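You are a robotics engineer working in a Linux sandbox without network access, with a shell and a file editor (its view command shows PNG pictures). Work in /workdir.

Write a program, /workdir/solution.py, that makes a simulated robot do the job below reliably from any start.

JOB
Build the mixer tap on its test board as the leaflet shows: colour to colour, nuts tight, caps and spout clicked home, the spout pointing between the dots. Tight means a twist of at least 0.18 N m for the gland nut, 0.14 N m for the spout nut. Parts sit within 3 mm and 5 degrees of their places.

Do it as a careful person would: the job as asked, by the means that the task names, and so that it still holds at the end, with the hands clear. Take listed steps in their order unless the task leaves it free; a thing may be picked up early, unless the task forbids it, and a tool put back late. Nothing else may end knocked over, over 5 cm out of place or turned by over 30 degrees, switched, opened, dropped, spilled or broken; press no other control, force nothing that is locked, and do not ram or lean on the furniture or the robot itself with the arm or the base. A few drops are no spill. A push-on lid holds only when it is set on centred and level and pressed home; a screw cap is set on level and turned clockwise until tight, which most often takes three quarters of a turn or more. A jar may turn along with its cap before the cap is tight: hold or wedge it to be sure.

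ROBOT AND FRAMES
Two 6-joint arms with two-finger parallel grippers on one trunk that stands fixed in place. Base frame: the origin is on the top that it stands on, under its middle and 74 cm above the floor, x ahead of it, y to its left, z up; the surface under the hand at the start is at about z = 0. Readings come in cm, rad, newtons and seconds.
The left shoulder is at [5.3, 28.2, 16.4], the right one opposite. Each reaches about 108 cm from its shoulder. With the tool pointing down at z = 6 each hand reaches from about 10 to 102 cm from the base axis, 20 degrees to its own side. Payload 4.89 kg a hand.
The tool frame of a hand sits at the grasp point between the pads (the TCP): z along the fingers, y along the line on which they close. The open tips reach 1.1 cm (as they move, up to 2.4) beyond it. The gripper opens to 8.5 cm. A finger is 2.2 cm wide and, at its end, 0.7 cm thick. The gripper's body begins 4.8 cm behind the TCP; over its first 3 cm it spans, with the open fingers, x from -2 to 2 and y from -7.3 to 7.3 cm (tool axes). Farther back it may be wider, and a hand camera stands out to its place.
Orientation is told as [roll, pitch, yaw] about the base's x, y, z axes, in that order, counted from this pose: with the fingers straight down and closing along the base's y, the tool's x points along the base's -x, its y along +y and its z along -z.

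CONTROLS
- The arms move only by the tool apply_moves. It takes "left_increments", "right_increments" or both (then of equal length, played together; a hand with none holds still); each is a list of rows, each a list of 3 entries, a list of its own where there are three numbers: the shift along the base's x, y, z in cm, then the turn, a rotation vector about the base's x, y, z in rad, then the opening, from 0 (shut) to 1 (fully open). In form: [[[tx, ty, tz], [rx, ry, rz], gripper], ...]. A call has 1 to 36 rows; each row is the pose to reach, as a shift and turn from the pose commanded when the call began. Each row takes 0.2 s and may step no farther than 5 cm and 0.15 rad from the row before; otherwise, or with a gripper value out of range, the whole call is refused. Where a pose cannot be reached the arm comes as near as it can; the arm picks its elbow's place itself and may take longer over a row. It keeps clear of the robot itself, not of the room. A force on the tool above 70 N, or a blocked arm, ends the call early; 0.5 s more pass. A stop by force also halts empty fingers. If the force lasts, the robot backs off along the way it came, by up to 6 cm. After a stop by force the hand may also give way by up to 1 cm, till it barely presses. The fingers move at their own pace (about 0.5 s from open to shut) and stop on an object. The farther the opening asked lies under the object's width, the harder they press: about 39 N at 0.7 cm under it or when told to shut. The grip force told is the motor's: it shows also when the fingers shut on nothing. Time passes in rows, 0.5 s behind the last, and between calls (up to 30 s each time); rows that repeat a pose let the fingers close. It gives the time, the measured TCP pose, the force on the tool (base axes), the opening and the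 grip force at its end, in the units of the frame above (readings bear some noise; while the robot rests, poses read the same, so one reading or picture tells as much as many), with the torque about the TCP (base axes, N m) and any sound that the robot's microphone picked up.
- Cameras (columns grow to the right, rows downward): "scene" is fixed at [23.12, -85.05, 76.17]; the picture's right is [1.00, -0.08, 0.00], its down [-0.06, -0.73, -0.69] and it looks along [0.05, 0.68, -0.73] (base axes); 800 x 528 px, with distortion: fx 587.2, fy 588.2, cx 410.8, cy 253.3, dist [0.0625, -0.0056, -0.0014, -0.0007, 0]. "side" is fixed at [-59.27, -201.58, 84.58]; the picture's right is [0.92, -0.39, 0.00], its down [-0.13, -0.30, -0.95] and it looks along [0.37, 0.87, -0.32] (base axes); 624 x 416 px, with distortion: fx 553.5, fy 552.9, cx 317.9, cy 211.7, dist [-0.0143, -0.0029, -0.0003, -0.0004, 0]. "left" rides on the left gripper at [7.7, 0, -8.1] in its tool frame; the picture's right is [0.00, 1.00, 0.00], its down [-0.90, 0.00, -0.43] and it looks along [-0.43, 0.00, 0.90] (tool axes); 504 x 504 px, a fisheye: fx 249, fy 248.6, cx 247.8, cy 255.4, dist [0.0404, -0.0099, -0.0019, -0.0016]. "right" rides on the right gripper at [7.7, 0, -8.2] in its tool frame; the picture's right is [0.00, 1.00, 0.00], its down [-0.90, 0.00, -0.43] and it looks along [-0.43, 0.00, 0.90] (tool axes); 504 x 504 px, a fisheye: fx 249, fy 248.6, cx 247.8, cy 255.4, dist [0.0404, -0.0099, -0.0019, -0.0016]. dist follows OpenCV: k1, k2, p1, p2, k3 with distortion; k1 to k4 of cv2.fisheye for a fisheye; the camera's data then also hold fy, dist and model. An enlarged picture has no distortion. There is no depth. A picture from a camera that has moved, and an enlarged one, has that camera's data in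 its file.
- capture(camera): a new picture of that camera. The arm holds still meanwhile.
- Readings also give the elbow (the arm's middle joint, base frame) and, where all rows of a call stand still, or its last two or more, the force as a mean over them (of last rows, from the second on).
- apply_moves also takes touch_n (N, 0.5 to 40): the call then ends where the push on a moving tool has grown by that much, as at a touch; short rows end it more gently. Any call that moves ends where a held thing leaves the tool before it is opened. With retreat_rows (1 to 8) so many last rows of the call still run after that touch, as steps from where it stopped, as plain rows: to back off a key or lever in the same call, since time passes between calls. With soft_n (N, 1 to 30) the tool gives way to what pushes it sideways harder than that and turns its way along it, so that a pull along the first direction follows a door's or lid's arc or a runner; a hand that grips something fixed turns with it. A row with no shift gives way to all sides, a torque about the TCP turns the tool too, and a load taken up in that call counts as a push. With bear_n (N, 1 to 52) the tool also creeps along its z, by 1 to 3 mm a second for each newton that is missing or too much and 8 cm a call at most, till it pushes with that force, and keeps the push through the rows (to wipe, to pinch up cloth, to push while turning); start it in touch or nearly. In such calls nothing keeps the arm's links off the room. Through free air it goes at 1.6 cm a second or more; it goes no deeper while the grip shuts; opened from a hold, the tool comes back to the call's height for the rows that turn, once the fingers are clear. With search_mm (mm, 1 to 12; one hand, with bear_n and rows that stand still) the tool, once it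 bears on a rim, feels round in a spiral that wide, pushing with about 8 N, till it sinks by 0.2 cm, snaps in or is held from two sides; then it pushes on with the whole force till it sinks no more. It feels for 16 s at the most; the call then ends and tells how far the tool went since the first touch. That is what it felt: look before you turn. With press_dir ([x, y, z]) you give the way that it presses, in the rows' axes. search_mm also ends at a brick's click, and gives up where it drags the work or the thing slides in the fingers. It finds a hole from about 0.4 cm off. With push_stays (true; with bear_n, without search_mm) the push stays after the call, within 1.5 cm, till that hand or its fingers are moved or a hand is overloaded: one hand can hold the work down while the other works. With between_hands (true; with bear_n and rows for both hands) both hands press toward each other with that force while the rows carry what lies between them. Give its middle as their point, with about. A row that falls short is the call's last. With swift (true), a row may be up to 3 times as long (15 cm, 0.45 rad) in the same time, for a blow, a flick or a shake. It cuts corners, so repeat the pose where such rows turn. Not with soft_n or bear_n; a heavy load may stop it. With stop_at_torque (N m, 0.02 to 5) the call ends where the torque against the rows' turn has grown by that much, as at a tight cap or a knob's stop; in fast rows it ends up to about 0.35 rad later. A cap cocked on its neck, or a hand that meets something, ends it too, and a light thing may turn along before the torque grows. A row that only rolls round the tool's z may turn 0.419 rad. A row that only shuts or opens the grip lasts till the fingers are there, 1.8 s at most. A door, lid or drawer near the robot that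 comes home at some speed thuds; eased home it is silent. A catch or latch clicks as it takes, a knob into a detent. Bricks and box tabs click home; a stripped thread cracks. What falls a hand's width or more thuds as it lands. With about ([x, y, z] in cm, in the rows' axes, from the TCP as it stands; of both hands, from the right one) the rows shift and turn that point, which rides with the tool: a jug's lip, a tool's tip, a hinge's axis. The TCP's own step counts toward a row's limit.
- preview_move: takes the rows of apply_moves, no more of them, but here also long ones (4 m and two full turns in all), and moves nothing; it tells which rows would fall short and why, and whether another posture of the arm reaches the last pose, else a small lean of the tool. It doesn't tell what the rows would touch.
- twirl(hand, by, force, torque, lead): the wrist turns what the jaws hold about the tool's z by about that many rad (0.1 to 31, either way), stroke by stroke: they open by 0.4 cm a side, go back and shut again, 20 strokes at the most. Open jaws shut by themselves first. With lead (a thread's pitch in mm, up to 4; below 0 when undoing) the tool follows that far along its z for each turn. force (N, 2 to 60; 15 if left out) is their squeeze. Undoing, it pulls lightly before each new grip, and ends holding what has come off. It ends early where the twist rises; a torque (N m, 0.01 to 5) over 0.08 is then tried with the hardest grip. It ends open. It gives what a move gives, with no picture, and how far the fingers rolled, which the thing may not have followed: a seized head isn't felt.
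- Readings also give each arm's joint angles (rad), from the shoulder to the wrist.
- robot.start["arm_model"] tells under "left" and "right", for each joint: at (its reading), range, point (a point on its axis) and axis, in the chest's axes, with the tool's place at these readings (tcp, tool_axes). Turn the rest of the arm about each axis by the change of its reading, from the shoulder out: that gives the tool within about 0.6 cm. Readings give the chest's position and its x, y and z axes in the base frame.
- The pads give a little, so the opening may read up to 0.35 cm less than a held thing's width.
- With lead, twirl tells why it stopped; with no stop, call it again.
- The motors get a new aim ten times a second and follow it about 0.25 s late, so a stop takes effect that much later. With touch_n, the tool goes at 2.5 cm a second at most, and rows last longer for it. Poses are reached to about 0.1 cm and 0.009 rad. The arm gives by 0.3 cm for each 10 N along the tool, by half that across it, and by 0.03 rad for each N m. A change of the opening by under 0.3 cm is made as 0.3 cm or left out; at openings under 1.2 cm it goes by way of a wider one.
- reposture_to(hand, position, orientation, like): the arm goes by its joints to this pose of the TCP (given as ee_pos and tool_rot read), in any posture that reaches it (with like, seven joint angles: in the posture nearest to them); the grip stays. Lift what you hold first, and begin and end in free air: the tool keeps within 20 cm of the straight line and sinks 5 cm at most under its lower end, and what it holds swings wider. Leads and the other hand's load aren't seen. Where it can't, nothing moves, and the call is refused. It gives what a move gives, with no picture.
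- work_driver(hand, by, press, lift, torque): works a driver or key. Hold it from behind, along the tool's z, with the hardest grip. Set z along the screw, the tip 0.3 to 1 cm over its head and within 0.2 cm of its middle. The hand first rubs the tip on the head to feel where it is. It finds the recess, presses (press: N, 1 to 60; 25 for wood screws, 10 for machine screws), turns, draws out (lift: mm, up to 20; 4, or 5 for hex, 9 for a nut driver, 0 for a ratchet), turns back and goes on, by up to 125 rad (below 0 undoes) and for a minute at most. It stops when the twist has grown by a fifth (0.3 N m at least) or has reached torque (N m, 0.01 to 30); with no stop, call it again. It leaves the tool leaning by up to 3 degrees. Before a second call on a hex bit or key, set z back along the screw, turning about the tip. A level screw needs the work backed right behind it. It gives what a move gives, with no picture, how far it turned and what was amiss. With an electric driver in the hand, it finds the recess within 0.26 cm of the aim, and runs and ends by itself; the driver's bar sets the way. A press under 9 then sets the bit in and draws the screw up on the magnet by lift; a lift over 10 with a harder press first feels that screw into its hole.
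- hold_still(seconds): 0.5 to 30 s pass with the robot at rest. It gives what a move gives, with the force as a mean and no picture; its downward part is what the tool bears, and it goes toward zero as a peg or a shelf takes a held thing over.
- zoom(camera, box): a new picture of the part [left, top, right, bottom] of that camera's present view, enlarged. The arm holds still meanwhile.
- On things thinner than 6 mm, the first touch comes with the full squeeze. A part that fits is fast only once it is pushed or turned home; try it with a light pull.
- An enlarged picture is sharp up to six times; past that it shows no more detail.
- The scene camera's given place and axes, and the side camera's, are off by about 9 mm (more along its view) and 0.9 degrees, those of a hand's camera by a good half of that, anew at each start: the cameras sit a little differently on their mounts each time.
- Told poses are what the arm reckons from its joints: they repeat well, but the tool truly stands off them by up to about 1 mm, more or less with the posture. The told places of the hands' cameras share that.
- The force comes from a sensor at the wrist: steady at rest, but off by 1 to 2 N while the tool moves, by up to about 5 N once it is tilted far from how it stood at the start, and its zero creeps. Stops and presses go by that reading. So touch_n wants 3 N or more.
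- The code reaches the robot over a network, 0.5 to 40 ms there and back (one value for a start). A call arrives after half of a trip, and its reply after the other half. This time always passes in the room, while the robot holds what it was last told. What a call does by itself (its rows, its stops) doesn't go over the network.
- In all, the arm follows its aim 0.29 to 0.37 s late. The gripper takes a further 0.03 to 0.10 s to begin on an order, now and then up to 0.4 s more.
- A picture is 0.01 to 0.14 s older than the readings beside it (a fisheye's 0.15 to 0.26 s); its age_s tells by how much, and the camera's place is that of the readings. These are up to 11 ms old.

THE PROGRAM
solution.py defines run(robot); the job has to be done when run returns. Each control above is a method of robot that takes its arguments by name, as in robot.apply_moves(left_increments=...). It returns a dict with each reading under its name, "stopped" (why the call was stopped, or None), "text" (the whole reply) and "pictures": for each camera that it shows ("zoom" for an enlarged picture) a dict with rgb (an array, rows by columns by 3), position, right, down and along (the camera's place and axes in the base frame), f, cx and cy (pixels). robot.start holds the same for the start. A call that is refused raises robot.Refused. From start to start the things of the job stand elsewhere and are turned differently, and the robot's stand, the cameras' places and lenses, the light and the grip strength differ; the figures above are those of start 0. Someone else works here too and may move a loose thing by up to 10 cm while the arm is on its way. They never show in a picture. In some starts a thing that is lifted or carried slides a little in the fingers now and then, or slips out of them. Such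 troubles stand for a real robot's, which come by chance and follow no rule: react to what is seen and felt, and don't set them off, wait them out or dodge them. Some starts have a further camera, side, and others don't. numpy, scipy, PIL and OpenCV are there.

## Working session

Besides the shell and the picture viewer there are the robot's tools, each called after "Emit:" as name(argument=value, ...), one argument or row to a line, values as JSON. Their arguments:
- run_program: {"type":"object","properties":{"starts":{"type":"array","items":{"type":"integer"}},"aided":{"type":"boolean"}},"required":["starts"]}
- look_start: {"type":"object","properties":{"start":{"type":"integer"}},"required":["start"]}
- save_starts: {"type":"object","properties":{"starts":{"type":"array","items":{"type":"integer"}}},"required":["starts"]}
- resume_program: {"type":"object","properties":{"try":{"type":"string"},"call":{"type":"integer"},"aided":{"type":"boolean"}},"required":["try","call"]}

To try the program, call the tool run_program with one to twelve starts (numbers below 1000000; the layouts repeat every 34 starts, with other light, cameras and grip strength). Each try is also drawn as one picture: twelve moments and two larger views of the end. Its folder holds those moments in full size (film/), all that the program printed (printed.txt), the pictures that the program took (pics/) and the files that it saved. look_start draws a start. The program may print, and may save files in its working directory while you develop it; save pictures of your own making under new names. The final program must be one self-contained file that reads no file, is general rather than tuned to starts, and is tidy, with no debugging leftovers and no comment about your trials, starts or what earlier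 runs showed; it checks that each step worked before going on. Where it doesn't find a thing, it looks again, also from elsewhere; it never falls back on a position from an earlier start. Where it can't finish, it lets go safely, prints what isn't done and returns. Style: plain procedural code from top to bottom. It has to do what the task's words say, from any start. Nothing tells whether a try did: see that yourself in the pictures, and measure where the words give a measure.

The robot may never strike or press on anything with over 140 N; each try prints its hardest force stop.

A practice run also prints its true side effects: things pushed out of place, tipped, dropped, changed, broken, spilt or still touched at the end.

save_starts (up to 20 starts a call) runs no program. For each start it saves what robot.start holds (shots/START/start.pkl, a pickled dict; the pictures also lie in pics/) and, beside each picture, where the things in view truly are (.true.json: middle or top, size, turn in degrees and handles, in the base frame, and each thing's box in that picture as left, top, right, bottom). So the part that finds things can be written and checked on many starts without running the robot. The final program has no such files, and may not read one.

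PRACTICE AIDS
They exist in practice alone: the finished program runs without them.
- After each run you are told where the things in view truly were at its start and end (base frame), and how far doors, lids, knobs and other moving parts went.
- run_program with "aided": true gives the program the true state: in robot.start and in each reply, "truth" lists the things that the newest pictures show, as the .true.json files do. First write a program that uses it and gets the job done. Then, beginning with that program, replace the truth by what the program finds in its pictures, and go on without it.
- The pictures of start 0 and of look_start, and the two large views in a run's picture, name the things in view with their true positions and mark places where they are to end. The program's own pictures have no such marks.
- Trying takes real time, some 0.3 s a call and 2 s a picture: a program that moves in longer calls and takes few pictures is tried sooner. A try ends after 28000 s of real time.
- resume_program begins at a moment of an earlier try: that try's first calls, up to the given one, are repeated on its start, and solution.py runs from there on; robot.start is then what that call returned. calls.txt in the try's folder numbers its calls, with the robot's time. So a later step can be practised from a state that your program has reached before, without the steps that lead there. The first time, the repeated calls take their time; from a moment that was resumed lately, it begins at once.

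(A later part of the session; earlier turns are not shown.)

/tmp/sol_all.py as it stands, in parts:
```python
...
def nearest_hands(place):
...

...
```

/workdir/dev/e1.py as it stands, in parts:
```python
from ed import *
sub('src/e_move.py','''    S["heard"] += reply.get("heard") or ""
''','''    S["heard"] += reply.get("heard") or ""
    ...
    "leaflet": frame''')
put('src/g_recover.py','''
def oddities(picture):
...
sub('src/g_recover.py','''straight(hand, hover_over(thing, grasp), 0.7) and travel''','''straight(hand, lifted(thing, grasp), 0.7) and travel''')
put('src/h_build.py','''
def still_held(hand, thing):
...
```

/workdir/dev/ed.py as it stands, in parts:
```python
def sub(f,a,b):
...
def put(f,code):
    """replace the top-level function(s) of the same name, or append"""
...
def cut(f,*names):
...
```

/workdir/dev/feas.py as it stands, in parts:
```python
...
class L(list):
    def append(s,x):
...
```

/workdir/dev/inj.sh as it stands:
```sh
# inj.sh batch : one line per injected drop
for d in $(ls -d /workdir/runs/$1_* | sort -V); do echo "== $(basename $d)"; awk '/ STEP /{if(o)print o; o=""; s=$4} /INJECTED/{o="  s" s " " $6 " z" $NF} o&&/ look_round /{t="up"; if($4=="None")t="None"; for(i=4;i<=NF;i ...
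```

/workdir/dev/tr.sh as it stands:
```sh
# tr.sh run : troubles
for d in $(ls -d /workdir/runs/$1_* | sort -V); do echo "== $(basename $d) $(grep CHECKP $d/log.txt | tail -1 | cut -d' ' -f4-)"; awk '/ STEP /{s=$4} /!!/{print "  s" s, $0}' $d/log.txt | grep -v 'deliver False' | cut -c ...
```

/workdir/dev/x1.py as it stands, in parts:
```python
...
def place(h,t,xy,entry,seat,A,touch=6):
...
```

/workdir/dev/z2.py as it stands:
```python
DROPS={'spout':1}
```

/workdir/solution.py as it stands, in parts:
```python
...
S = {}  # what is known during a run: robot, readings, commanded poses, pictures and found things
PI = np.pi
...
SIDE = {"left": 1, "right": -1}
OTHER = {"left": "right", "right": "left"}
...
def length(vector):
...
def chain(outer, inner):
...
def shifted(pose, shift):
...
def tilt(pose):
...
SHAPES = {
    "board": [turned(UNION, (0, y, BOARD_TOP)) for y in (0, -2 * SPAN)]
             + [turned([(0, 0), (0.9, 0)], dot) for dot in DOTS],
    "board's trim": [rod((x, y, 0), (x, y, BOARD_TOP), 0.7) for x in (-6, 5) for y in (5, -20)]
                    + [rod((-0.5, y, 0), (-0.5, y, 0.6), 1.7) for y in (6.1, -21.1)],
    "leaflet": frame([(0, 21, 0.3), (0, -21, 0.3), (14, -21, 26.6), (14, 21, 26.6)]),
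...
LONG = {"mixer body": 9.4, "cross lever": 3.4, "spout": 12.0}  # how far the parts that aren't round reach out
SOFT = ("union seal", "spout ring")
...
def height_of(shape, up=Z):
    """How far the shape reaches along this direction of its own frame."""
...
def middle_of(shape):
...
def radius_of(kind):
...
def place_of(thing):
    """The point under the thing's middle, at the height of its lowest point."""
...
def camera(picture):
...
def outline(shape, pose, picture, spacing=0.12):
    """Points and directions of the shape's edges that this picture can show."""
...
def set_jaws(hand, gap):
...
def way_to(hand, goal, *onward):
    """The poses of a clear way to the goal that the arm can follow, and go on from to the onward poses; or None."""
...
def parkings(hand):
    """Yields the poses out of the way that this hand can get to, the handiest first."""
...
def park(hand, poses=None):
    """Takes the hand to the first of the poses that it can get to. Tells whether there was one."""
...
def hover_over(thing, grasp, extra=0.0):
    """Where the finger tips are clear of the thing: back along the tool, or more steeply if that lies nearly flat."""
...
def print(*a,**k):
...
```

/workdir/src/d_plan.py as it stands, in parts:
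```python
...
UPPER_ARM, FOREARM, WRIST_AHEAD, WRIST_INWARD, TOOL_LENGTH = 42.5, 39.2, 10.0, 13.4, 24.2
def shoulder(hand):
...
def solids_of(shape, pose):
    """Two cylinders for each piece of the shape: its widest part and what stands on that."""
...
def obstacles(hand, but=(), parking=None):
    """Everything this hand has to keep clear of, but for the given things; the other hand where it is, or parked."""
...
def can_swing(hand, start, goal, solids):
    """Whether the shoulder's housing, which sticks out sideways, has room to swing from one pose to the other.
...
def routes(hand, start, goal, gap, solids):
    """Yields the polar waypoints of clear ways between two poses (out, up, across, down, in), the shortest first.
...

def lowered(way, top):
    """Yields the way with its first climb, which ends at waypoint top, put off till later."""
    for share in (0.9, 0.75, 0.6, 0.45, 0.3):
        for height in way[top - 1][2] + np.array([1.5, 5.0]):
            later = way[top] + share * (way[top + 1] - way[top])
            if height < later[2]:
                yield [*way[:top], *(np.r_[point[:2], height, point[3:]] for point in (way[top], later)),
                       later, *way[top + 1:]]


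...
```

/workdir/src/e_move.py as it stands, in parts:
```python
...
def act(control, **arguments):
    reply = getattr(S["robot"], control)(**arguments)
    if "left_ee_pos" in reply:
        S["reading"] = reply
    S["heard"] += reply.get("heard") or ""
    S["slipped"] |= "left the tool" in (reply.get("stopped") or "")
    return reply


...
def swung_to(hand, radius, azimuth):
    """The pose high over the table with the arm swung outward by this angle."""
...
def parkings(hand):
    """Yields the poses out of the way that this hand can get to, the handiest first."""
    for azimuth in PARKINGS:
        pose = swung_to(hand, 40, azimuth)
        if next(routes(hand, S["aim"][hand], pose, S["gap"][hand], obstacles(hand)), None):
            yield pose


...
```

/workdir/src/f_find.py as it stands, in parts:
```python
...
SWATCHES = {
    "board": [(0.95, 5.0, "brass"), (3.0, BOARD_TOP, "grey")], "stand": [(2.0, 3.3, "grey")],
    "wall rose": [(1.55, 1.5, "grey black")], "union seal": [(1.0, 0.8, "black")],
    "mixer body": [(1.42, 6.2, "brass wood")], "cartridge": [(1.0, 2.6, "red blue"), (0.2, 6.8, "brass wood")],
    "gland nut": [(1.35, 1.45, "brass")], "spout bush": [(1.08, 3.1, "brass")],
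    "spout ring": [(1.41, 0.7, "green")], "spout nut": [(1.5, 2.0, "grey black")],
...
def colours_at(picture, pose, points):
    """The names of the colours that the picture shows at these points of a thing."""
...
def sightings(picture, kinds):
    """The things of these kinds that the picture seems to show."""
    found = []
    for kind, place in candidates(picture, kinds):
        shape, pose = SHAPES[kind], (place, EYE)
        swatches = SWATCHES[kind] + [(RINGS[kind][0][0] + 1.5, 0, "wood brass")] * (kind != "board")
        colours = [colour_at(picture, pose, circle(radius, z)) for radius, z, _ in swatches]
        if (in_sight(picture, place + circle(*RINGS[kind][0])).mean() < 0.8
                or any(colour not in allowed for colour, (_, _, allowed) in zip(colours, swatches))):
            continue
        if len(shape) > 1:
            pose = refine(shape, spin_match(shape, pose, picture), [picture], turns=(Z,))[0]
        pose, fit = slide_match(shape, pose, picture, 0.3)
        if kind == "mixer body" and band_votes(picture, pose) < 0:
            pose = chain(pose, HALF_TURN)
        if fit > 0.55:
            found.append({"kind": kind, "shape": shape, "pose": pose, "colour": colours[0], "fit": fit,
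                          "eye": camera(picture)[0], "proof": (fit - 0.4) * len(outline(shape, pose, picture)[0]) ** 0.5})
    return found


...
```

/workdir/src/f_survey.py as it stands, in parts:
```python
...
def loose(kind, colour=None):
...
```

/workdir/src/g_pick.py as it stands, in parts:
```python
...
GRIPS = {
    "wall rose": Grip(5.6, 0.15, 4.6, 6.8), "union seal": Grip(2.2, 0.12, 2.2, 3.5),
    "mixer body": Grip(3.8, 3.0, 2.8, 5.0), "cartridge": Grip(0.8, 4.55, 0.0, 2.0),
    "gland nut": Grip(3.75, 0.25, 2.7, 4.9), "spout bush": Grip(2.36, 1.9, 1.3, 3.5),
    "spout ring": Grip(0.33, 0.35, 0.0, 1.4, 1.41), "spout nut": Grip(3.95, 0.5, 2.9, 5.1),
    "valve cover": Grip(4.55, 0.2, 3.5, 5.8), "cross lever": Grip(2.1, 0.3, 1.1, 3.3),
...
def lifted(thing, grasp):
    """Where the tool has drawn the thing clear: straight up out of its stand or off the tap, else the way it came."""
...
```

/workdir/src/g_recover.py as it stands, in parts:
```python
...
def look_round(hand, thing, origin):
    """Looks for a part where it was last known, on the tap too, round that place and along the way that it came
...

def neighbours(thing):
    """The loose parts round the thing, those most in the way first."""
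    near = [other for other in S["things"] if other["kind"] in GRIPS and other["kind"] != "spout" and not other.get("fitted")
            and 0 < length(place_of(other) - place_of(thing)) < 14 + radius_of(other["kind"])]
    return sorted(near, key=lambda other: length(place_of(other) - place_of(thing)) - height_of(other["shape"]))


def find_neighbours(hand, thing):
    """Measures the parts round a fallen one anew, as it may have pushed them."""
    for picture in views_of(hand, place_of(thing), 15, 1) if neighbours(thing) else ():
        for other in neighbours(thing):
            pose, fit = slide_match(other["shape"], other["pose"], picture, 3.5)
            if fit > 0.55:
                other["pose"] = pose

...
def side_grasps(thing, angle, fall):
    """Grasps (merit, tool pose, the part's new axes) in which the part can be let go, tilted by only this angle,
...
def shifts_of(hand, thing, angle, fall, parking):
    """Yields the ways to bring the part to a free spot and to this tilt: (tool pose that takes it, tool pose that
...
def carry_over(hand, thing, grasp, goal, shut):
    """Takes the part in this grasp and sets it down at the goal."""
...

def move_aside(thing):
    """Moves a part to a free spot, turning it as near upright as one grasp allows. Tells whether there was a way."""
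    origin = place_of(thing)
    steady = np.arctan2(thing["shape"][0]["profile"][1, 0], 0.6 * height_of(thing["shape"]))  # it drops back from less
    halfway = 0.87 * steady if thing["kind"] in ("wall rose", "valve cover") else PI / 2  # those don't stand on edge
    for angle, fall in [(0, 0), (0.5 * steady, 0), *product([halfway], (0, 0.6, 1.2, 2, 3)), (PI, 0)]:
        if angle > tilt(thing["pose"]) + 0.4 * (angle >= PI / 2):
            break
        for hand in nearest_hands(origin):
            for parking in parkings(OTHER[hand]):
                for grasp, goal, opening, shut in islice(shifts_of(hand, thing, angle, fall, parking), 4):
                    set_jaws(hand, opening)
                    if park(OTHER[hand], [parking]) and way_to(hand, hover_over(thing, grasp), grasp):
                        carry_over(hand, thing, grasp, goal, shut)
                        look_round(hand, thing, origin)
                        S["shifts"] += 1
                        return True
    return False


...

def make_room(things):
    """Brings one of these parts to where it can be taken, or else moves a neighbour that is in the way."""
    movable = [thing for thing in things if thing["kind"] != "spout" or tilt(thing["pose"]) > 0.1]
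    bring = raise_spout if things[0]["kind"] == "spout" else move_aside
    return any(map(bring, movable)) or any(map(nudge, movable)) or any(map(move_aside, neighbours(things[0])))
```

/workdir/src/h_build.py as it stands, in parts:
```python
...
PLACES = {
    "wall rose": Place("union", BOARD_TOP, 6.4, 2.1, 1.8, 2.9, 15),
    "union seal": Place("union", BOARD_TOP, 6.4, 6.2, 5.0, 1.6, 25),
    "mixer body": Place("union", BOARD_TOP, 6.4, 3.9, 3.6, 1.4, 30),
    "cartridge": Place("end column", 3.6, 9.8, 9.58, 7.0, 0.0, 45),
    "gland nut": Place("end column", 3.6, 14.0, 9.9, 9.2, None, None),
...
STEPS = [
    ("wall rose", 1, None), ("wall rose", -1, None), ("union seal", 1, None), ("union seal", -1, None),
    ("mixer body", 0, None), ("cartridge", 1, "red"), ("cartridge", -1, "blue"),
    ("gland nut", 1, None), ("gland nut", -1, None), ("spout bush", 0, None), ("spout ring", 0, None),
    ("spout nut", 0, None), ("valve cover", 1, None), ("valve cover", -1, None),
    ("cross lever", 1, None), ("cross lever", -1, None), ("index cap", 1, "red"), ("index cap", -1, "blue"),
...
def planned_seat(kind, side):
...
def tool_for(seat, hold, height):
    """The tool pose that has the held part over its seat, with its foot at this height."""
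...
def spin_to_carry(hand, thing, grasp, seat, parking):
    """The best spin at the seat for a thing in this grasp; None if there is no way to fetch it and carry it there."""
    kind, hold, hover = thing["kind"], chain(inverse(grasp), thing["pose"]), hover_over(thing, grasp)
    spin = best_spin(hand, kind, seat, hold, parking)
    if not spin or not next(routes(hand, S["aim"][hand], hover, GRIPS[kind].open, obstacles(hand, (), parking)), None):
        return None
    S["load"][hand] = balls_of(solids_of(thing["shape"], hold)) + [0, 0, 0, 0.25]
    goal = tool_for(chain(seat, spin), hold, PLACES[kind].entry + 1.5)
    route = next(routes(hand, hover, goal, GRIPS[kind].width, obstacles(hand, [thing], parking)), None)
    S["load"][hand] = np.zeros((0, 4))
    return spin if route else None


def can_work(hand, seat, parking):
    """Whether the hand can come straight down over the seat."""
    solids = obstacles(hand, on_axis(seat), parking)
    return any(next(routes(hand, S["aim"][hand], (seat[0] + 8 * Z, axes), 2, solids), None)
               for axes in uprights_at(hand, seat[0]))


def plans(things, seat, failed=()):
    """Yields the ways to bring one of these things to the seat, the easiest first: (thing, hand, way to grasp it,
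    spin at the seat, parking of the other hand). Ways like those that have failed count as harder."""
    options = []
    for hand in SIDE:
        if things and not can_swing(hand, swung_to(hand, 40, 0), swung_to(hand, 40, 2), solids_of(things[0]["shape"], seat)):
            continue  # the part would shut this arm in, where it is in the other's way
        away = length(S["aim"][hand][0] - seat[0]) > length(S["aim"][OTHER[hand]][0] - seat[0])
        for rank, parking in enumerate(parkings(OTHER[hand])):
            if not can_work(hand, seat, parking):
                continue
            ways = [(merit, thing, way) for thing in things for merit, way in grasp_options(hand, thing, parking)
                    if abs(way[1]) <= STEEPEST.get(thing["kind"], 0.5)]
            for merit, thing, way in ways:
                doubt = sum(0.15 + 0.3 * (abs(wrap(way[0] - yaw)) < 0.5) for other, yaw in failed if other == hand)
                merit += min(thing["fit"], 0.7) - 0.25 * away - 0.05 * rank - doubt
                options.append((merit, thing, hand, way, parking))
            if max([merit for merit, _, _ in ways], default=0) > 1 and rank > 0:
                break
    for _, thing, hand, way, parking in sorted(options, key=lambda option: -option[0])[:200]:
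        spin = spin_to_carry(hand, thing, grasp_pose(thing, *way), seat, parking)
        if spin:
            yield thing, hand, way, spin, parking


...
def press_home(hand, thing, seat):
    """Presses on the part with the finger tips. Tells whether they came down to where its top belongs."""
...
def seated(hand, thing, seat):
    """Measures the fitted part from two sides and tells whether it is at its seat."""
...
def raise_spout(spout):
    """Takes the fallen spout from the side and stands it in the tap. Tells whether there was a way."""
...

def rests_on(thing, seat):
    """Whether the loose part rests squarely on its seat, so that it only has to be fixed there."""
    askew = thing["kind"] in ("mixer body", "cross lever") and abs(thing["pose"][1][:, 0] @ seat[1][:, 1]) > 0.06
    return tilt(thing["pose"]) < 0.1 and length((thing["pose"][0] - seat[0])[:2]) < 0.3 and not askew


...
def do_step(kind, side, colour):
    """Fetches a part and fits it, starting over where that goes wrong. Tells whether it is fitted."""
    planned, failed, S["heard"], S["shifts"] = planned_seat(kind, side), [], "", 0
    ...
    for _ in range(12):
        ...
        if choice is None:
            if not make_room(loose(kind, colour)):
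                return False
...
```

```bash
cd /workdir/dev; cat > e_tmp.py <<'EOF'
from ed import *
f='src/g_recover.py'
cut(f,'make_room')
sub('src/h_build.py','def rests_on(','''def make_room(things):
    """Brings one of these parts to where it can be taken, or else moves a neighbour that is in the way."""
    movable = [thing for thing in things if thing["kind"] != "spout" or tilt(thing["pose"]) > 0.1]
    return (any(raise_spout(thing) for thing in movable if thing["kind"] == "spout")
            or any(map(move_aside, movable)) or any(map(nudge, movable))
            or any(map(move_aside, neighbours(things[0]))))


def rests_on(''')
put(f,'''
def move_aside(thing):
    """Moves a part to a free spot, turning it as near upright as one grasp allows. Tells whether there was a way."""
    origin = place_of(thing)
    for (angle, fall), hand in product(releases(thing), nearest_hands(origin)):
        for parking in parkings(OTHER[hand]):
            for grasp, goal, opening, shut in islice(shifts_of(hand, thing, angle, fall, parking), 4):
                set_jaws(hand, opening)
                if park(OTHER[hand], [parking]) and way_to(hand, hover_over(thing, grasp), grasp):
                    carry_over(hand, thing, grasp, goal, shut)
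                    look_round(hand, thing, origin)
                    S["shifts"] += 1
                    return True
    return False
''')
sub(f,'def move_aside(','''def releases(thing):
    """The ways (tilt, height over the table) to let go of a part, the most upright first."""
    if thing["kind"] == "spout":
        return [(PI / 2, 0)]
    foot = thing["shape"][0]["profile"][1, 0]
    steady = np.arctan2(foot, 0.6 * height_of(thing["shape"]))  # from a lesser tilt it drops onto its foot
    halfway = 0.87 * steady if thing["kind"] in ("wall rose", "valve cover") else PI / 2  # those don't stand on edge
    ways = [(0, 0), (0.5 * steady, 0), *product([halfway], (0, 0.6, 1.2, 2, 3)), (PI, 0)]
    return [(angle, fall) for angle, fall in ways if angle <= tilt(thing["pose"]) + 0.4 * (angle >= PI / 2)]


def move_aside(''')
EOF
python e_tmp.py; cd ..; awk 'length>120{print FILENAME": "FNR": "$0}' src/*.py; python dev/mk.py; python -m pyflakes solution.py 2>&1 | head; python - <<'EOF'
import ast,re
s=open('/workdir/solution.py').read()
for n in ast.parse(s).body:
    names=[n.name] if isinstance(n,ast.FunctionDef) else [x.id for t in getattr(n,'targets',[]) for x in ast.walk(t) if isinstance(x,ast.Name)]
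    for k in names:
        if len(re.findall(r'\b%s\b'%k,s))<2: print('unused',k)
EOF
```

```text
src/d_plan.py: 27:     bend = np.arccos(np.clip((out ** 2 + height ** 2 - UPPER_ARM ** 2 - FOREARM ** 2) / (2 * UPPER_ARM * FOREARM), -1, 1))
src/d_plan.py: 32:     return elbow, shoulder(hand) + out * ahead + height * Z, wrist, wrist + TOOL_LENGTH * axes[:, :, 2], axes, inward, within
src/d_plan.py: 154:         spin = abs(stop[1] + stop[5] - start[1] - start[5]) + length(change[3:5]) + change[1] * length(stop[3:5] + start[3:5])
src/f_find.py: 98:                           "eye": camera(picture)[0], "proof": (fit - 0.4) * len(outline(shape, pose, picture)[0]) ** 0.5})
src/f_survey.py: 112:                           for half in ((5.5, 12.5, BOARD_TOP / 2), (1.2, 14.8, 0.3))] + solids_of(SHAPES["board"][:2], pose)
src/g_pick.py: 14: YAWS = {"spout": [0, PI / 2, -PI / 2], "mixer body": [0, PI], "cross lever": np.add.outer([0, PI], [0, 0.2, -0.2, 0.4, -0.4]).ravel()}
src/g_recover.py: 144:     near = [other for other in S["things"] if other["kind"] in GRIPS and other["kind"] != "spout" and not other.get("fitted")
src/g_recover.py: 222:         grasps += [(*option, width + 1.2, width - 0.7 * (kind not in SOFT)) for option in side_grasps(thing, angle, fall)]
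src/g_recover.py: 236:         merits = np.minimum(room, 1.5) - 0.004 * np.arange(len(goals)) - 0.1 * abs(yaw) - 0.1 * np.maximum(radius - 80, 0)
src/g_recover.py: 238:             if room[best] > 0.4 and next(routes(hand, lifted(thing, grasp), shifted(goals[best], 2 * Z), shut, solids), None):
src/h_build.py: 30: STEEPEST = {"mixer body": 0.3, "union seal": 0.3, "index cap": 0.3, "cartridge": 0.3, "spout": 0.8}  # lean of the hand at fitting
src/h_build.py: 49:     tools = [tool_for(chain(seat, spin), hold, z) for z in (PLACES[kind].caught, PLACES[kind].entry + 2) for spin in spins]
src/h_build.py: 86:         if things and not can_swing(hand, swung_to(hand, 40, 0), swung_to(hand, 40, 2), solids_of(things[0]["shape"], seat)):
src/h_build.py: 124:         S["things"] += [{"kind": earlier, "shape": SHAPES[earlier], "pose": planned_seat(earlier, its_side), "fitted": True}
src/h_build.py: 309:     if fixed and (seated(hand, thing, seat) or place.press and press_home(hand, thing, seat) and seated(hand, thing, seat)):
python3.13: No module named pyflakes
```

```bash
cd /workdir/dev; cat > e_tmp.py <<'EOF'
from ed import *
f='src/d_plan.py'
sub(f,'''    bend = np.arccos(np.clip((out ** 2 + height ** 2 - UPPER_ARM ** 2 - FOREARM ** 2) / (2 * UPPER_ARM * FOREARM), -1, 1))
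''','''    stretch = (out ** 2 + height ** 2 - UPPER_ARM ** 2 - FOREARM ** 2) / (2 * UPPER_ARM * FOREARM)
    bend = np.arccos(np.clip(stretch, -1, 1))
''')
sub(f,'''    return elbow, shoulder(hand) + out * ahead + height * Z, wrist, wrist + TOOL_LENGTH * axes[:, :, 2], axes, inward, within
''','''    end = shoulder(hand) + out * ahead + height * Z
    return elbow, end, wrist, wrist + TOOL_LENGTH * axes[:, :, 2], axes, inward, within
''')
sub(f,'''        spin = abs(stop[1] + stop[5] - start[1] - start[5]) + length(change[3:5]) + change[1] * length(stop[3:5] + start[3:5])
''','''        spin = abs(stop[1] + stop[5] - start[1] - start[5])
        spin += length(change[3:5]) + change[1] * length(stop[3:5] + start[3:5])
''')
sub(f,'def lowered(','''def has_route(hand, start, goal, gap, solids):
    return next(routes(hand, start, goal, gap, solids), None) is not None


def lowered(''')
f='src/e_move.py'
sub(f,'next(routes(hand, S["aim"][hand], pose, S["gap"][hand], obstacles(hand)), None)','has_route(hand, S["aim"][hand], pose, S["gap"][hand], obstacles(hand))')
sub(f,'''    reply = getattr(S["robot"], control)(**arguments)
''','''    """Calls one of the robot's controls and notes what it tells. A refusal counts as a stop."""
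    try:
        reply = getattr(S["robot"], control)(**arguments)
    except S["robot"].Refused:
        reply = {"stopped": "refused"}
''')
f='src/f_find.py'
sub(f,'''            found.append({"kind": kind, "shape": shape, "pose": pose, "colour": colours[0], "fit": fit,
                          "eye": camera(picture)[0], "proof": (fit - 0.4) * len(outline(shape, pose, picture)[0]) ** 0.5})
''','''            proof = (fit - 0.4) * len(outline(shape, pose, picture)[0]) ** 0.5
            found.append({"kind": kind, "shape": shape, "pose": pose, "colour": colours[0], "fit": fit,
                          "eye": camera(picture)[0], "proof": proof})
''')
f='src/f_survey.py'
sub(f,'''(1.2, 14.8, 0.3))] + solids_of(SHAPES["board"][:2], pose)
''','''(1.2, 14.8, 0.3))]
        S["fixtures"] += solids_of(SHAPES["board"][:2], pose)
''')
sub('src/g_pick.py','''"mixer body": [0, PI], "cross lever": np''','''"mixer body": [0, PI],
        "cross lever": np''')
f='src/g_recover.py'
put(f,'''
def neighbours(thing):
    """The loose parts round the thing, those most in the way first."""
    near = [other for kind in GRIPS if kind != "spout" for other in loose(kind)
            if 0 < length(place_of(other) - place_of(thing)) < 14 + radius_of(kind)]
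    return sorted(near, key=lambda other: length(place_of(other) - place_of(thing)) - height_of(other["shape"]))


def has_its_colour(thing, picture):
    kind, shape, pose = thing["kind"], thing["shape"], thing["pose"]
    own = thing["colour"] or SWATCHES.get(kind, SWATCHES["wall rose"])[0][2] + " grey" * (kind in LONG)
    inner = 0.88 * outline(shape, pose, picture)[0] + 0.12 * middle_of(shape)
    return len(inner) > 0 and np.mean([name in own for name in colours_at(picture, pose, inner)]) >= 0.2
''')
sub(f,'''        grasps += [(*option, width + 1.2, width - 0.7 * (kind not in SOFT)) for option in side_grasps(thing, angle, fall)]
''','''        grasps += [(*option, width + 1.2, width - 0.7 * (kind not in SOFT))
                   for option in side_grasps(thing, angle, fall)]
''')
sub(f,'''        merits = np.minimum(room, 1.5) - 0.004 * np.arange(len(goals)) - 0.1 * abs(yaw) - 0.1 * np.maximum(radius - 80, 0)
''','''        strain = 0.1 * abs(yaw) + 0.1 * np.maximum(radius - 80, 0)
        merits = np.minimum(room, 1.5) - 0.004 * np.arange(len(goals)) - strain
''')
sub(f,'next(routes(hand, lifted(thing, grasp), shifted(goals[best], 2 * Z), shut, solids), None)','has_route(hand, lifted(thing, grasp), shifted(goals[best], 2 * Z), shut, solids)')
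f='src/h_build.py'
sub(f,'''STEEPEST = {"mixer body": 0.3, "union seal": 0.3, "index cap": 0.3, "cartridge": 0.3, "spout": 0.8}  # lean of the hand at fitting''',
'''# how far the hand may lean while it fits these parts
STEEPEST = {"mixer body": 0.3, "union seal": 0.3, "index cap": 0.3, "cartridge": 0.3, "spout": 0.8}''')
sub(f,'''    tools = [tool_for(chain(seat, spin), hold, z) for z in (PLACES[kind].caught, PLACES[kind].entry + 2) for spin in spins]
''','''    heights = PLACES[kind].caught, PLACES[kind].entry + 2
    tools = [tool_for(chain(seat, spin), hold, height) for height in heights for spin in spins]
''')
sub(f,'''        if things and not can_swing(hand, swung_to(hand, 40, 0), swung_to(hand, 40, 2), solids_of(things[0]["shape"], seat)):
''','''        if not can_swing(hand, swung_to(hand, 40, 0), swung_to(hand, 40, 2), solids_of(things[0]["shape"], seat)):
''')
sub(f,'''    options = []
    for hand in SIDE:
''','''    options = []
    for hand in SIDE if things else ():
''')
sub(f,'''        S["things"] += [{"kind": earlier, "shape": SHAPES[earlier], "pose": planned_seat(earlier, its_side), "fitted": True}
                        for earlier, its_side, _ in STEPS[:index]]
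''','''        S["things"] += [{"kind": earlier, "shape": SHAPES[earlier], "pose": planned_seat(earlier, end), "fitted": True}
                        for earlier, end, _ in STEPS[:index]]
''')
sub(f,'''    if fixed and (seated(hand, thing, seat) or place.press and press_home(hand, thing, seat) and seated(hand, thing, seat)):
        thing.update(pose=seat, fitted=True)
    return "fitted" in thing
''','''    if fixed and not seated(hand, thing, seat):
        fixed = bool(place.press) and press_home(hand, thing, seat) and seated(hand, thing, seat)
    if fixed:
        thing.update(pose=seat, fitted=True)
    return fixed
''')
sub(f,'not next(routes(hand, S["aim"][hand], hover, GRIPS[kind].open, obstacles(hand, (), parking)), None)','not has_route(hand, S["aim"][hand], hover, GRIPS[kind].open, obstacles(hand, (), parking))')
sub(f,'''    route = next(routes(hand, hover, goal, GRIPS[kind].width, obstacles(hand, [thing], parking)), None)
''','''    clear = has_route(hand, hover, goal, GRIPS[kind].width, obstacles(hand, [thing], parking))
''')
sub(f,'return spin if route else None','return spin if clear else None')
sub(f,'''    return any(next(routes(hand, S["aim"][hand], (seat[0] + 8 * Z, axes), 2, solids), None)
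''','''    return any(has_route(hand, S["aim"][hand], (seat[0] + 8 * Z, axes), 2, solids)
''')
EOF
python e_tmp.py; cd ..; python - <<'EOF'
import glob
for f in glob.glob('/workdir/src/*.py'):
    s=open(f).read().strip('\n')+'\n\n\n'; open(f,'w').write(s)
EOF
awk 'length>120{print FILENAME": "FNR": "$0}' src/*.py; python dev/mk.py; grep -c '' solution.py; grep -Pzoc '\n\n\n\n' solution.py; cd dev; timeout 500 python feas.py "30,10" 2>&1 | tail -8 | cut -c1-200;  python mk.py y1.py z1.py z2.py
```

```text
1999
0
30; 112s; s1 none; moved r cartridge [ 18. -61.]>[42. 24.]; moved r spout bush [ 10. -60.]>[12. 17.]; moved r cross lever [ 36. -63.]>[ 34. -36.]; laid 71s
10; 48s; laid 17s
```

Emit:
run_program(
  starts=[98,78,51,52,54,55,56,57],
)

```text
start 98: the program ran to its end; ended at 888 s after 1116 calls; force stops 0; side effects: none; picture: runs/060_start98/film.png
truly, at the start (base frame, cm): mixer body middle [2.8, 22.4, 3.1], turned -114.0 degrees; wall rose middle [34.0, -23.2, 0.8], turned 130.0 degrees; union seal middle [25.8, -50.4, 0.4], turned 106.0 degrees; red cartridge middle [17.7, -60.9, 3.5], turned -28.0 degrees; valve cover middle [27.2, -11.2, 1.0], turned -9.0 degrees; cross lever middle [25.3, -33.8, 0.9], turned 69.0 degrees; wall rose middle [-9.2, -54.9, 0.8], turned -66.0 degrees; union seal middle [26.8, -70.0, 0.4], turned 137.0 degrees; blue cartridge middle [35.6, -16.0, 3.5], turned -16.0 degrees; valve cover middle [32.1, 10.7, 1.0], turned 177.0 degrees; cross lever middle [36.0, -62.5, 0.9], turned -116.0 degrees; spout bush middle [10.0, -59.2, 1.6], turned -173.0 degrees; spout ring middle [3.6, -26.2, 0.4], turned -14.0 degrees; gland nut middle [12.1, 1.1, 0.7], turned -119.0 degrees; red index cap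 middle [20.3, -1.4, 0.6], turned -85.0 degrees; gland nut middle [20.5, 6.6, 0.7], turned -107.0 degrees
truly, at the end (base frame, cm): mixer body middle [2.8, 22.4, 3.1], turned -114.0 degrees; wall rose middle [16.5, -12.5, 2.6], turned 116.0 degrees; union seal middle [25.8, -50.4, 0.4], turned 106.0 degrees; red cartridge middle [17.7, -60.9, 3.5], turned -28.0 degrees; valve cover middle [27.2, -11.2, 1.0], turned -9.0 degrees; cross lever middle [25.3, -33.8, 0.9], turned 69.0 degrees; wall rose middle [16.4, -27.5, 2.6], turned -41.0 degrees; union seal middle [26.8, -70.0, 0.4], turned 137.0 degrees; blue cartridge middle [35.6, -16.0, 3.5], turned -16.0 degrees; valve cover middle [32.1, 10.7, 1.0], turned 177.0 degrees; cross lever middle [36.0, -62.5, 0.9], turned -116.0 degrees; spout bush middle [10.0, -59.2, 1.6], turned -173.0 degrees; spout ring middle [3.6, -26.2, 0.4], turned -14.0 degrees; gland nut middle [12.1, 1.1, 0.7], turned -119.0 degrees; red index cap middle [20.3, -1.4, 0.6], turned -85.0 degrees; gland nut middle [20.5, 6.6, 0.7], turned -107.0 degrees

start 78: the program ran to its end; ended at 1984 s after 1077 calls; force stops 0; side effects: none; picture: runs/060_start78/film.png
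truly, at the start (base frame, cm): mixer body middle [8.8, 22.3, 3.1], turned -93.0 degrees; wall rose middle [10.2, 6.6, 0.8], turned -30.0 degrees; union seal middle [31.5, -18.8, 0.4], turned -32.0 degrees; red cartridge middle [36.8, -42.5, 3.5], turned 109.0 degrees; valve cover middle [19.9, 7.2, 1.0], turned -52.0 degrees; cross lever middle [13.5, -28.9, 0.9], turned 89.0 degrees; wall rose middle [43.4, -19.9, 0.8], turned -58.0 degrees; union seal middle [30.4, -27.1, 0.4], turned -32.0 degrees; blue cartridge middle [49.7, -33.4, 3.5], turned -131.0 degrees; valve cover middle [48.2, 31.1, 1.0], turned -42.0 degrees; cross lever middle [45.8, 3.6, 0.9], turned -139.0 degrees; spout bush middle [23.7, -2.4, 1.6], turned 79.0 degrees; spout ring middle [19.5, -9.5, 0.4], turned 108.0 degrees; gland nut middle [34.5, 25.3, 0.7], turned -80.0 degrees; red index cap middle [46.0, 21.8, 0.6], turned -82.0 degrees; gland nut middle [35.5, 35.3, 0.7], turned -85.0 degrees
truly, at the end (base frame, cm): mixer body middle [31.4, 5.0, 6.7], turned -90.0 degrees; wall rose middle [31.5, -2.5, 2.6], turned 30.0 degrees; union seal middle [31.5, 12.5, 5.4], turned -4.0 degrees; red cartridge middle [31.5, 12.5, 10.5], turned 179.0 degrees; valve cover middle [31.5, -2.4, 10.5], turned 7.0 degrees; cross lever middle [31.5, -2.5, 12.4], turned 90.0 degrees; wall rose middle [31.5, 12.5, 2.6], turned -43.0 degrees; union seal middle [31.5, -2.5, 5.4], turned -19.0 degrees; blue cartridge middle [31.5, -2.5, 10.5], turned -86.0 degrees; valve cover middle [31.4, 12.5, 10.5], turned -28.0 degrees; cross lever middle [31.5, 12.5, 12.4], turned -90.0 degrees; spout bush middle [31.5, 5.0, 9.0], turned 123.0 degrees; spout ring middle [31.4, 5.0, 10.2], turned 152.0 degrees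; gland nut middle [31.4, -2.5, 9.9], turned -89.0 degrees; red index cap middle [31.5, 12.5, 14.0], turned -97.0 degrees; gland nut middle [31.4, 12.5, 9.9], turned -88.0 degrees
Not fitted: spout

start 51: the program ran to its end; ended at 2307 s after 1073 calls; force stops 0; side effects: none; picture: runs/060_start51/film.png
truly, at the start (base frame, cm): mixer body middle [50.3, 41.0, 3.1], turned 12.0 degrees; wall rose middle [12.1, -27.5, 0.8], turned -133.0 degrees; union seal middle [38.6, -12.9, 0.4], turned 156.0 degrees; red cartridge middle [34.5, -19.8, 3.5], turned -23.0 degrees; valve cover middle [47.9, 22.9, 1.0], turned -69.0 degrees; cross lever middle [39.8, 15.4, 0.9], turned 86.0 degrees; wall rose middle [20.2, -44.4, 0.8], turned -88.0 degrees; union seal middle [55.2, -15.6, 0.4], turned 52.0 degrees; blue cartridge middle [20.4, -5.7, 3.5], turned 80.0 degrees; valve cover middle [49.0, 11.2, 1.0], turned -36.0 degrees; cross lever middle [52.7, -25.7, 0.9], turned -173.0 degrees; spout bush middle [34.1, -14.5, 1.6], turned 180.0 degrees; spout ring middle [23.3, -14.0, 0.4], turned -163.0 degrees; gland nut middle [25.7, 24.5, 0.7], turned -45.0 degrees; red index cap middle [37.5, 34.1, 0.6], turned -100.0 degrees; gland nut middle [27.4, 31.4, 0.7], turned 91.0 degrees
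truly, at the end (base frame, cm): mixer body middle [31.5, 5.0, 6.7], turned -89.0 degrees; wall rose middle [31.4, 12.5, 2.6], turned -88.0 degrees; union seal middle [31.5, 12.5, 5.4], turned 111.0 degrees; red cartridge middle [31.5, 12.5, 10.5], turned 22.0 degrees; valve cover middle [31.4, 12.5, 10.5], turned -40.0 degrees; cross lever middle [31.6, -2.5, 12.4], turned 92.0 degrees; wall rose middle [31.5, -2.5, 2.6], turned 17.0 degrees; union seal middle [31.6, -2.5, 5.4], turned 94.0 degrees; blue cartridge middle [31.5, -2.6, 10.5], turned 95.0 degrees; valve cover middle [31.6, -2.5, 10.5], turned 10.0 degrees; cross lever middle [31.4, 12.4, 12.4], turned 171.0 degrees; spout bush middle [31.5, 5.0, 9.0], turned 136.0 degrees; spout ring middle [31.5, 5.1, 10.2], turned -133.0 degrees; gland nut middle [31.6, -2.5, 9.9], turned -103.0 degrees; red index cap middle [31.5, 12.5, 14.0], turned -100.0 degrees; gland nut middle [31.4, 12.5, 9.9], turned 60.0 degrees
Not fitted: spout

start 52: the program ran to its end; ended at 1871 s after 935 calls; force stops 0; side effects: none; picture: runs/060_start52/film.png
truly, at the start (base frame, cm): mixer body middle [48.8, 27.8, 3.1], turned 77.0 degrees; wall rose middle [44.4, -27.6, 0.8], turned -150.0 degrees; union seal middle [19.6, -3.6, 0.4], turned 9.0 degrees; red cartridge middle [41.6, -3.4, 3.5], turned 2.0 degrees; valve cover middle [20.2, 38.5, 1.0], turned -67.0 degrees; cross lever middle [46.2, 12.2, 0.9], turned 132.0 degrees; wall rose middle [23.0, -12.6, 0.8], turned -4.0 degrees; union seal middle [28.9, -38.2, 0.4], turned -31.0 degrees; blue cartridge middle [38.6, -46.1, 3.5], turned 55.0 degrees; valve cover middle [13.6, 25.1, 1.0], turned 93.0 degrees; cross lever middle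 [30.0, -24.6, 0.9], turned 89.0 degrees; spout bush middle [36.4, -14.3, 1.6], turned 108.0 degrees; spout ring middle [53.9, -28.0, 0.4], turned -65.0 degrees; gland nut middle [32.5, 23.5, 0.7], turned -98.0 degrees; red index cap middle [37.2, 35.7, 0.6], turned -73.0 degrees; gland nut middle [27.9, 35.5, 0.7], turned -54.0 degrees
truly, at the end (base frame, cm): mixer body middle [31.5, 4.9, 6.7], turned -90.0 degrees; wall rose middle [31.5, 12.5, 2.6], turned -120.0 degrees; union seal middle [31.6, -2.5, 5.4], turned 26.0 degrees; red cartridge middle [31.5, 12.4, 10.5], turned 17.0 degrees; valve cover middle [31.6, -2.5, 10.5], turned -156.0 degrees; cross lever middle [31.5, 12.3, 12.4], turned 90.0 degrees; wall rose middle [31.5, -2.5, 2.6], turned 71.0 degrees; union seal middle [31.6, 12.5, 5.4], turned 14.0 degrees; blue cartridge middle [31.6, -2.5, 10.5], turned 130.0 degrees; valve cover middle [31.4, 12.4, 10.5], turned 78.0 degrees; cross lever middle [31.6, -2.5, 12.4], turned 92.0 degrees; spout bush middle [31.6, 4.9, 9.0], turned 132.0 degrees; spout ring middle [31.6, 5.0, 10.2], turned -26.0 degrees; gland nut middle [31.5, -2.6, 9.9], turned -109.0 degrees; red index cap middle [31.5, 12.4, 14.0], turned -73.0 degrees; gland nut middle [31.5, 12.4, 9.9], turned -21.0 degrees
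Not fitted: spout

start 54: the program ran to its end; ended at 3989 s after 1557 calls; force stops 0; side effects: tap spout is still touched; picture: runs/060_start54/film.png
truly, at the start (base frame, cm): mixer body middle [12.6, 18.7, 3.1], turned -65.0 degrees; wall rose middle [39.3, -15.0, 0.8], turned -70.0 degrees; union seal middle [17.6, -35.2, 0.4], turned -93.0 degrees; red cartridge middle [38.6, -1.3, 3.5], turned -90.0 degrees; valve cover middle [35.7, 42.0, 1.0], turned 174.0 degrees; cross lever middle [4.6, -12.2, 0.9], turned 99.0 degrees; wall rose middle [36.7, -44.5, 0.8], turned 99.0 degrees; union seal middle [11.6, -31.5, 0.4], turned -69.0 degrees; blue cartridge middle [26.0, -53.0, 3.5], turned 12.0 degrees; valve cover middle [52.2, 21.8, 1.0], turned 160.0 degrees; cross lever middle [30.2, -25.1, 0.9], turned -7.0 degrees; spout bush middle [34.3, -33.9, 1.6], turned -76.0 degrees; spout ring middle [42.5, -31.2, 0.4], turned -145.0 degrees; gland nut middle [31.2, -1.7, 0.7], turned -146.0 degrees; red index cap middle [39.2, 6.9, 0.6], turned -60.0 degrees; gland nut middle [26.2, 20.7, 0.7], turned -92.0 degrees
truly, at the end (base frame, cm): mixer body middle [21.5, -10.0, 6.7], turned -91.0 degrees; wall rose middle [21.5, -2.5, 2.6], turned -85.0 degrees; union seal middle [21.5, -2.5, 5.4], turned -18.0 degrees; red cartridge middle [21.6, -2.6, 10.5], turned -106.0 degrees; valve cover middle [21.5, -17.6, 10.5], turned -111.0 degrees; cross lever middle [21.5, -17.5, 12.4], turned 90.0 degrees; wall rose middle [21.5, -17.6, 2.6], turned 99.0 degrees; union seal middle [21.5, -17.5, 5.4], turned -23.0 degrees; blue cartridge middle [21.5, -17.5, 10.5], turned 72.0 degrees; valve cover middle [21.6, -2.6, 10.5],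 turned 115.0 degrees; cross lever middle [21.6, -2.6, 12.4], turned 91.0 degrees; spout bush middle [21.5, -10.0, 9.0], turned -17.0 degrees; spout ring middle [21.5, -10.0, 10.2], turned -107.0 degrees; gland nut middle [21.4, -17.5, 9.9], turned -177.0 degrees; red index cap middle [21.6, -2.6, 14.0], turned -45.0 degrees; gland nut middle [21.6, -2.5, 9.9], turned -150.0 degrees

start 55: the program ran to its end; ended at 4191 s after 1619 calls; force stops 0; side effects: none; picture: runs/060_start55/film.png
truly, at the start (base frame, cm): mixer body middle [16.9, 16.6, 3.1], turned -60.0 degrees; wall rose middle [26.2, -39.4, 0.8], turned -89.0 degrees; union seal middle [34.5, -38.4, 0.4], turned -111.0 degrees; red cartridge middle [44.1, -31.5, 3.5], turned -133.0 degrees; valve cover middle [34.3, 5.8, 1.0], turned 86.0 degrees; cross lever middle [9.0, -10.5, 0.9], turned -58.0 degrees; wall rose middle [42.5, -25.1, 0.8], turned -173.0 degrees; union seal middle [20.2, -24.5, 0.4], turned -35.0 degrees; blue cartridge middle [14.4, -3.7, 3.5], turned -143.0 degrees; valve cover middle [13.5, 31.6, 1.0], turned 131.0 degrees; cross lever middle [15.2, -34.6, 0.9], turned 92.0 degrees; spout bush middle [43.2, -13.4, 1.6], turned 151.0 degrees; spout ring middle [34.8, -28.0, 0.4], turned 53.0 degrees; gland nut middle [27.5, 15.7, 0.7], turned -90.0 degrees; red index cap middle [43.6, 19.5, 0.6], turned 110.0 degrees; gland nut middle [28.3, 24.3, 0.7], turned -89.0 degrees
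truly, at the end (base frame, cm): mixer body middle [26.5, -5.0, 6.7], turned -91.0 degrees; wall rose middle [26.5, -12.5, 2.6], turned -103.0 degrees; union seal middle [26.6, -12.5, 5.4], turned -109.0 degrees; red cartridge middle [26.6, 2.5, 10.5], turned -88.0 degrees; valve cover middle [26.6, 2.5, 10.5], turned -49.0 degrees; cross lever middle [26.5, 2.5, 12.4], turned -90.0 degrees; wall rose middle [26.5, 2.5, 2.6], turned 176.0 degrees; union seal middle [26.5, 2.5, 5.4], turned -19.0 degrees; blue cartridge middle [26.5, -12.5, 10.5], turned 127.0 degrees; valve cover middle [26.4, -12.4, 10.5], turned 41.0 degrees; cross lever middle [26.5, -12.5, 12.4], turned 90.0 degrees; spout bush middle [26.5, -5.0, 9.0], turned 168.0 degrees; spout ring middle [26.5, -5.0, 10.2], turned 91.0 degrees; gland nut middle [26.4, -12.5, 9.9], turned -119.0 degrees; red index cap middle [26.6, 2.5, 14.0], turned 110.0 degrees; gland nut middle [26.6, 2.5, 9.9], turned -101.0 degrees

start 56: the program ran to its end; ended at 2369 s after 1392 calls; force stops 0; side effects: none; picture: runs/060_start56/film.png
truly, at the start (base frame, cm): mixer body middle [19.3, 18.7, 3.1], turned 80.0 degrees; wall rose middle [21.9, 3.4, 0.8], turned 46.0 degrees; union seal middle [34.5, -21.6, 0.4], turned 71.0 degrees; red cartridge middle [41.7, -3.5, 3.5], turned -142.0 degrees; valve cover middle [49.1, 51.8, 1.0], turned -152.0 degrees; cross lever middle [50.1, -27.0, 0.9], turned 123.0 degrees; wall rose middle [8.0, -21.9, 0.8], turned -159.0 degrees; union seal middle [21.8, -8.1, 0.4], turned -147.0 degrees; blue cartridge middle [26.8, -29.2, 3.5], turned -95.0 degrees; valve cover middle [15.9, 51.8, 1.0], turned 33.0 degrees; cross lever middle [34.1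, -14.2, 0.9], turned 158.0 degrees; spout bush middle [34.2, -4.6, 1.6], turned -147.0 degrees; spout ring middle [50.4, -7.2, 0.4], turned 70.0 degrees; gland nut middle [25.8, 39.4, 0.7], turned -82.0 degrees; red index cap middle [46.9, 35.7, 0.6], turned -81.0 degrees; gland nut middle [32.5, 41.3, 0.7], turned -54.0 degrees
truly, at the end (base frame, cm): mixer body middle [31.5, 15.0, 6.7], turned -90.0 degrees; wall rose middle [31.5, 7.5, 2.6], turned 16.0 degrees; union seal middle [31.5, 7.5, 5.4], turned 87.0 degrees; red cartridge middle [31.6, 22.5, 10.5], turned -126.0 degrees; valve cover middle [31.6, 22.5, 10.5], turned 114.0 degrees; cross lever middle [31.6, 22.5, 12.4], turned -35.0 degrees; wall rose middle [31.5, 22.4, 2.6], turned -99.0 degrees; union seal middle [31.6, 22.5, 5.4], turned -101.0 degrees; blue cartridge middle [31.6, 7.6, 10.5], turned -66.0 degrees; valve cover middle [31.6, 7.6, 10.5], turned 121.0 degrees; cross lever middle [31.6, 7.6, 12.4], turned 93.0 degrees; spout bush middle [31.5, 15.0, 9.0], turned -171.0 degrees; spout ring middle [31.5, 15.1, 10.2], turned 98.0 degrees; gland nut middle [31.5, 7.5, 9.9], turned -105.0 degrees; red index cap middle [31.6, 22.5, 14.0], turned -111.0 degrees; gland nut middle [31.5, 22.5, 9.9], turned -95.0 degrees
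Not fitted: spout

start 57: the program ran to its end; ended at 2013 s after 962 calls; force stops 0; side effects: none; picture: runs/060_start57/film.png
truly, at the start (base frame, cm): mixer body middle [13.4, 21.8, 3.1], turned 111.0 degrees; wall rose middle [55.3, -34.3, 0.8], turned 33.0 degrees; union seal middle [42.6, -29.3, 0.4], turned 170.0 degrees; red cartridge middle [17.5, -43.4, 3.5], turned 137.0 degrees; valve cover middle [55.2, 25.4, 1.0], turned -153.0 degrees; cross lever middle [34.3, -26.1, 0.9], turned -61.0 degrees; wall rose middle [13.6, -16.0, 0.8], turned 80.0 degrees; union seal middle [18.0, -34.1, 0.4], turned 151.0 degrees; blue cartridge middle [29.4, -49.6, 3.5], turned -117.0 degrees; valve cover middle [48.1, 17.5, 1.0], turned 89.0 degrees; cross lever middle [33.9, -38.4, 0.9], turned -114.0 degrees; spout bush middle [45.0, -21.7, 1.6], turned -155.0 degrees; spout ring middle [15.9, -28.7, 0.4], turned -42.0 degrees; gland nut middle [22.8, 4.1, 0.7], turned -97.0 degrees; red index cap middle [34.1, 20.5, 0.6], turned -87.0 degrees; gland nut middle [25.6, 23.8, 0.7], turned -95.0 degrees
truly, at the end (base frame, cm): mixer body middle [31.5, -5.0, 6.7], turned -91.0 degrees; wall rose middle [31.5, -12.5, 2.6], turned -12.0 degrees; union seal middle [31.5, 2.5, 5.4], turned -176.0 degrees; red cartridge middle [31.5, 2.5, 10.5], turned -89.0 degrees; valve cover middle [31.6, 2.5, 10.5], turned -152.0 degrees; cross lever middle [31.5, 2.5, 12.4], turned -97.0 degrees; wall rose middle [31.5, 2.4, 2.6], turned 110.0 degrees; union seal middle [31.5, -12.5, 5.4], turned -150.0 degrees; blue cartridge middle [31.5, -12.5, 10.5], turned -44.0 degrees; valve cover middle [31.4, -12.5, 10.5], turned 89.0 degrees;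 cross lever middle [31.4, -12.5, 12.4], turned -90.0 degrees; spout bush middle [31.5, -5.0, 9.0], turned -125.0 degrees; spout ring middle [31.5, -5.0, 10.2], turned -76.0 degrees; gland nut middle [31.4, -12.5, 9.9], turned 114.0 degrees; red index cap middle [31.5, 2.5, 14.0], turned -117.0 degrees; gland nut middle [31.6, 2.5, 9.9], turned -125.0 degrees
Not fitted: spout
```

```bash
cd /workdir/dev; sh tr.sh 060 120 7; sh inj.sh 060; grep -c -e leant -e blocked ../runs/060*/log.txt | grep -v ':0'
```

```text
== 060_start51 18 t=1696 real=2731 cpu=108
  s2 [236 p71] !! l apply [31.50 12.49 8.24] F [0.60 0.60 0.50] g 1.44 {'stopped': 'the held thing left the tool'}
  s18 [882 p167] !! l apply [33.17 6.44 27.74] F [0.40 0.70 -0.70] g 2.56 {'heard': 'thud'}
  s18 [882 p167] !! INJECTED spout [32.83 6.42 12.73]
  s18 [985 p192] !! raise_spout False
  s18 [1005 p196] !! raise_spout False
  s18 [1070 p205] !! make_room False
  s18 [1070 p205] !! FAILED spout 0 None
== 060_start52 18 t=1671 real=2703 cpu=97
  s3 [261 p82] !! l apply [19.67 -3.66 2.54] F [0.50 -0.70 0.50] g 2.24 {'stopped': 'the held thing left the tool'}
  s18 [890 p173] !! l apply [41.14 23.08 24.84] F [1.50 -0.90 -0.70] g 2.55 {'heard': 'thud'}
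  s18 [890 p173] !! INJECTED spout [40.94 22.94 9.83]
  s18 [931 p181] !! make_room False
  s18 [931 p181] !! FAILED spout 0 None
== 060_start54 18 t=1630 real=2604 cpu=101
  s18 [881 p163] !! r apply [26.26 -0.16 26.91] F [-0.20 1.20 1.00] g 2.56 {'heard': 'thud'}
  s18 [881 p163] !! INJECTED spout [25.95 -0.17 11.90]
  s18 [1558 p391] !! CRASH ], obstacles(hand))[0] > 0.5 and travel(hand, pose)):
== 060_start55 18 t=1802 real=2744 cpu=151
  s1 [183 p64] !! l apply [27.30 -30.53 10.04] F [-0.30 -0.40 0.00] g 4.61 {'stopped': 'the held thing left the tool'}
  s3 [289 p83] !! l apply [34.58 -38.41 2.48] F [-0.40 0.50 0.80] g 2.24 {'stopped': 'the held thing left the tool'}
  s18 [946 p179] !! INJECTED spout [34.92 7.44 6.26]
  s18 [1620 p403] !! CRASH (picture["tool"][0] - pose[0])[:2]) for picture in pictures) > 6 and travel(hand, pose):
== 060_start56 18 t=1767 real=2672 cpu=109
  s11 [626 p125] !! r apply [41.14 4.81 5.82] F [-0.30 0.20 -1.30] g 2.88 {'stopped': 'the held thing left the tool'}
  s18 [924 p174] !! l apply [34.97 18.81 27.75] F [-0.60 -1.10 0.30] g 2.57 {'heard': 'thud'}
  s18 [924 p174] !! INJECTED spout [34.62 18.73 12.74]
  s18 [1248 p180] !! r apply [23.60 18.76 7.18] F [1.20 0.50 -1.10] g 0.00 {'stopped': 'the held thing left the tool'}
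  s18 [1278 p186] !! r apply [23.90 19.13 7.18] F [1.50 0.40 -1.20] g 0.00 {'stopped': 'the held thing left the tool'}
  s18 [1310 p193] !! r apply [23.96 19.28 7.13] F [1.60 0.40 -1.00] g 0.00 {'stopped': 'the held thing left the tool'}
  s18 [1345 p200] !! r apply [24.93 18.64 19.76] F [1.30 0.10 -0.40] g 0.00 {'stopped': 'the held thing left the tool'}
== 060_start57 18 t=1810 real=2836 cpu=107
  s18 [897 p168] !! INJECTED spout [35.79 1.12 12.71]
  s18 [957 p178] !! make_room False
  s18 [957 p178] !! FAILED spout 0 None
== 060_start78 18 t=1815 real=3161 cpu=106
  s3 [253 p77] !! l apply [30.40 -27.19 2.53] F [0.60 -0.50 0.10] g 2.23 {'stopped': 'the held thing left the tool'}
  s11 [699 p127] !! set_on False
  s12 [781 p143] !! seated False
  s17 [947 p171] !! pick False 0.02
  s18 [1032 p184] !! INJECTED spout [40.29 40.77 6.30]
  s18 [1073 p192] !! make_room False
  s18 [1073 p192] !! FAILED spout 0 None
== 060_start98 2 t=793 real=973 cpu=145
  s [79 p39] !! calibrate False right ([0.00 0.00 0.00] <0.0 0.0 0.0>)
  s2 [1117 p137] !! CRASH aim"][hand][0]) < 1 or travel(hand, pose) for pose in poses or parkings(hand))
== 060_start51
  s18 [32.83 z12.73] >sspou:tilt92 >sspou:tilt92 C >sspou:tilt91 >sspou:up !FAILED
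== 060_start52
  s18 [40.94 z9.83] >sspou:tilt92 >sspou:up !FAILED
== 060_start54
  s18 [25.95 z11.90] >None:None
== 060_start55
  s18 [34.92 z6.26] >None:None
== 060_start56
  s18 [34.62 z12.74] >sspou:tilt101 >sspou:tilt100 >sspou:tilt101 >sspou:tilt95 >sspou:tilt93 >sspou:up !FAILED
== 060_start57
  s18 [35.79 z12.71] >sspou:tilt91 >sspou:up !FAILED
== 060_start78
  s18 [40.29 z6.30] >sspou:tilt91 >sspou:up !FAILED
== 060_start98
```

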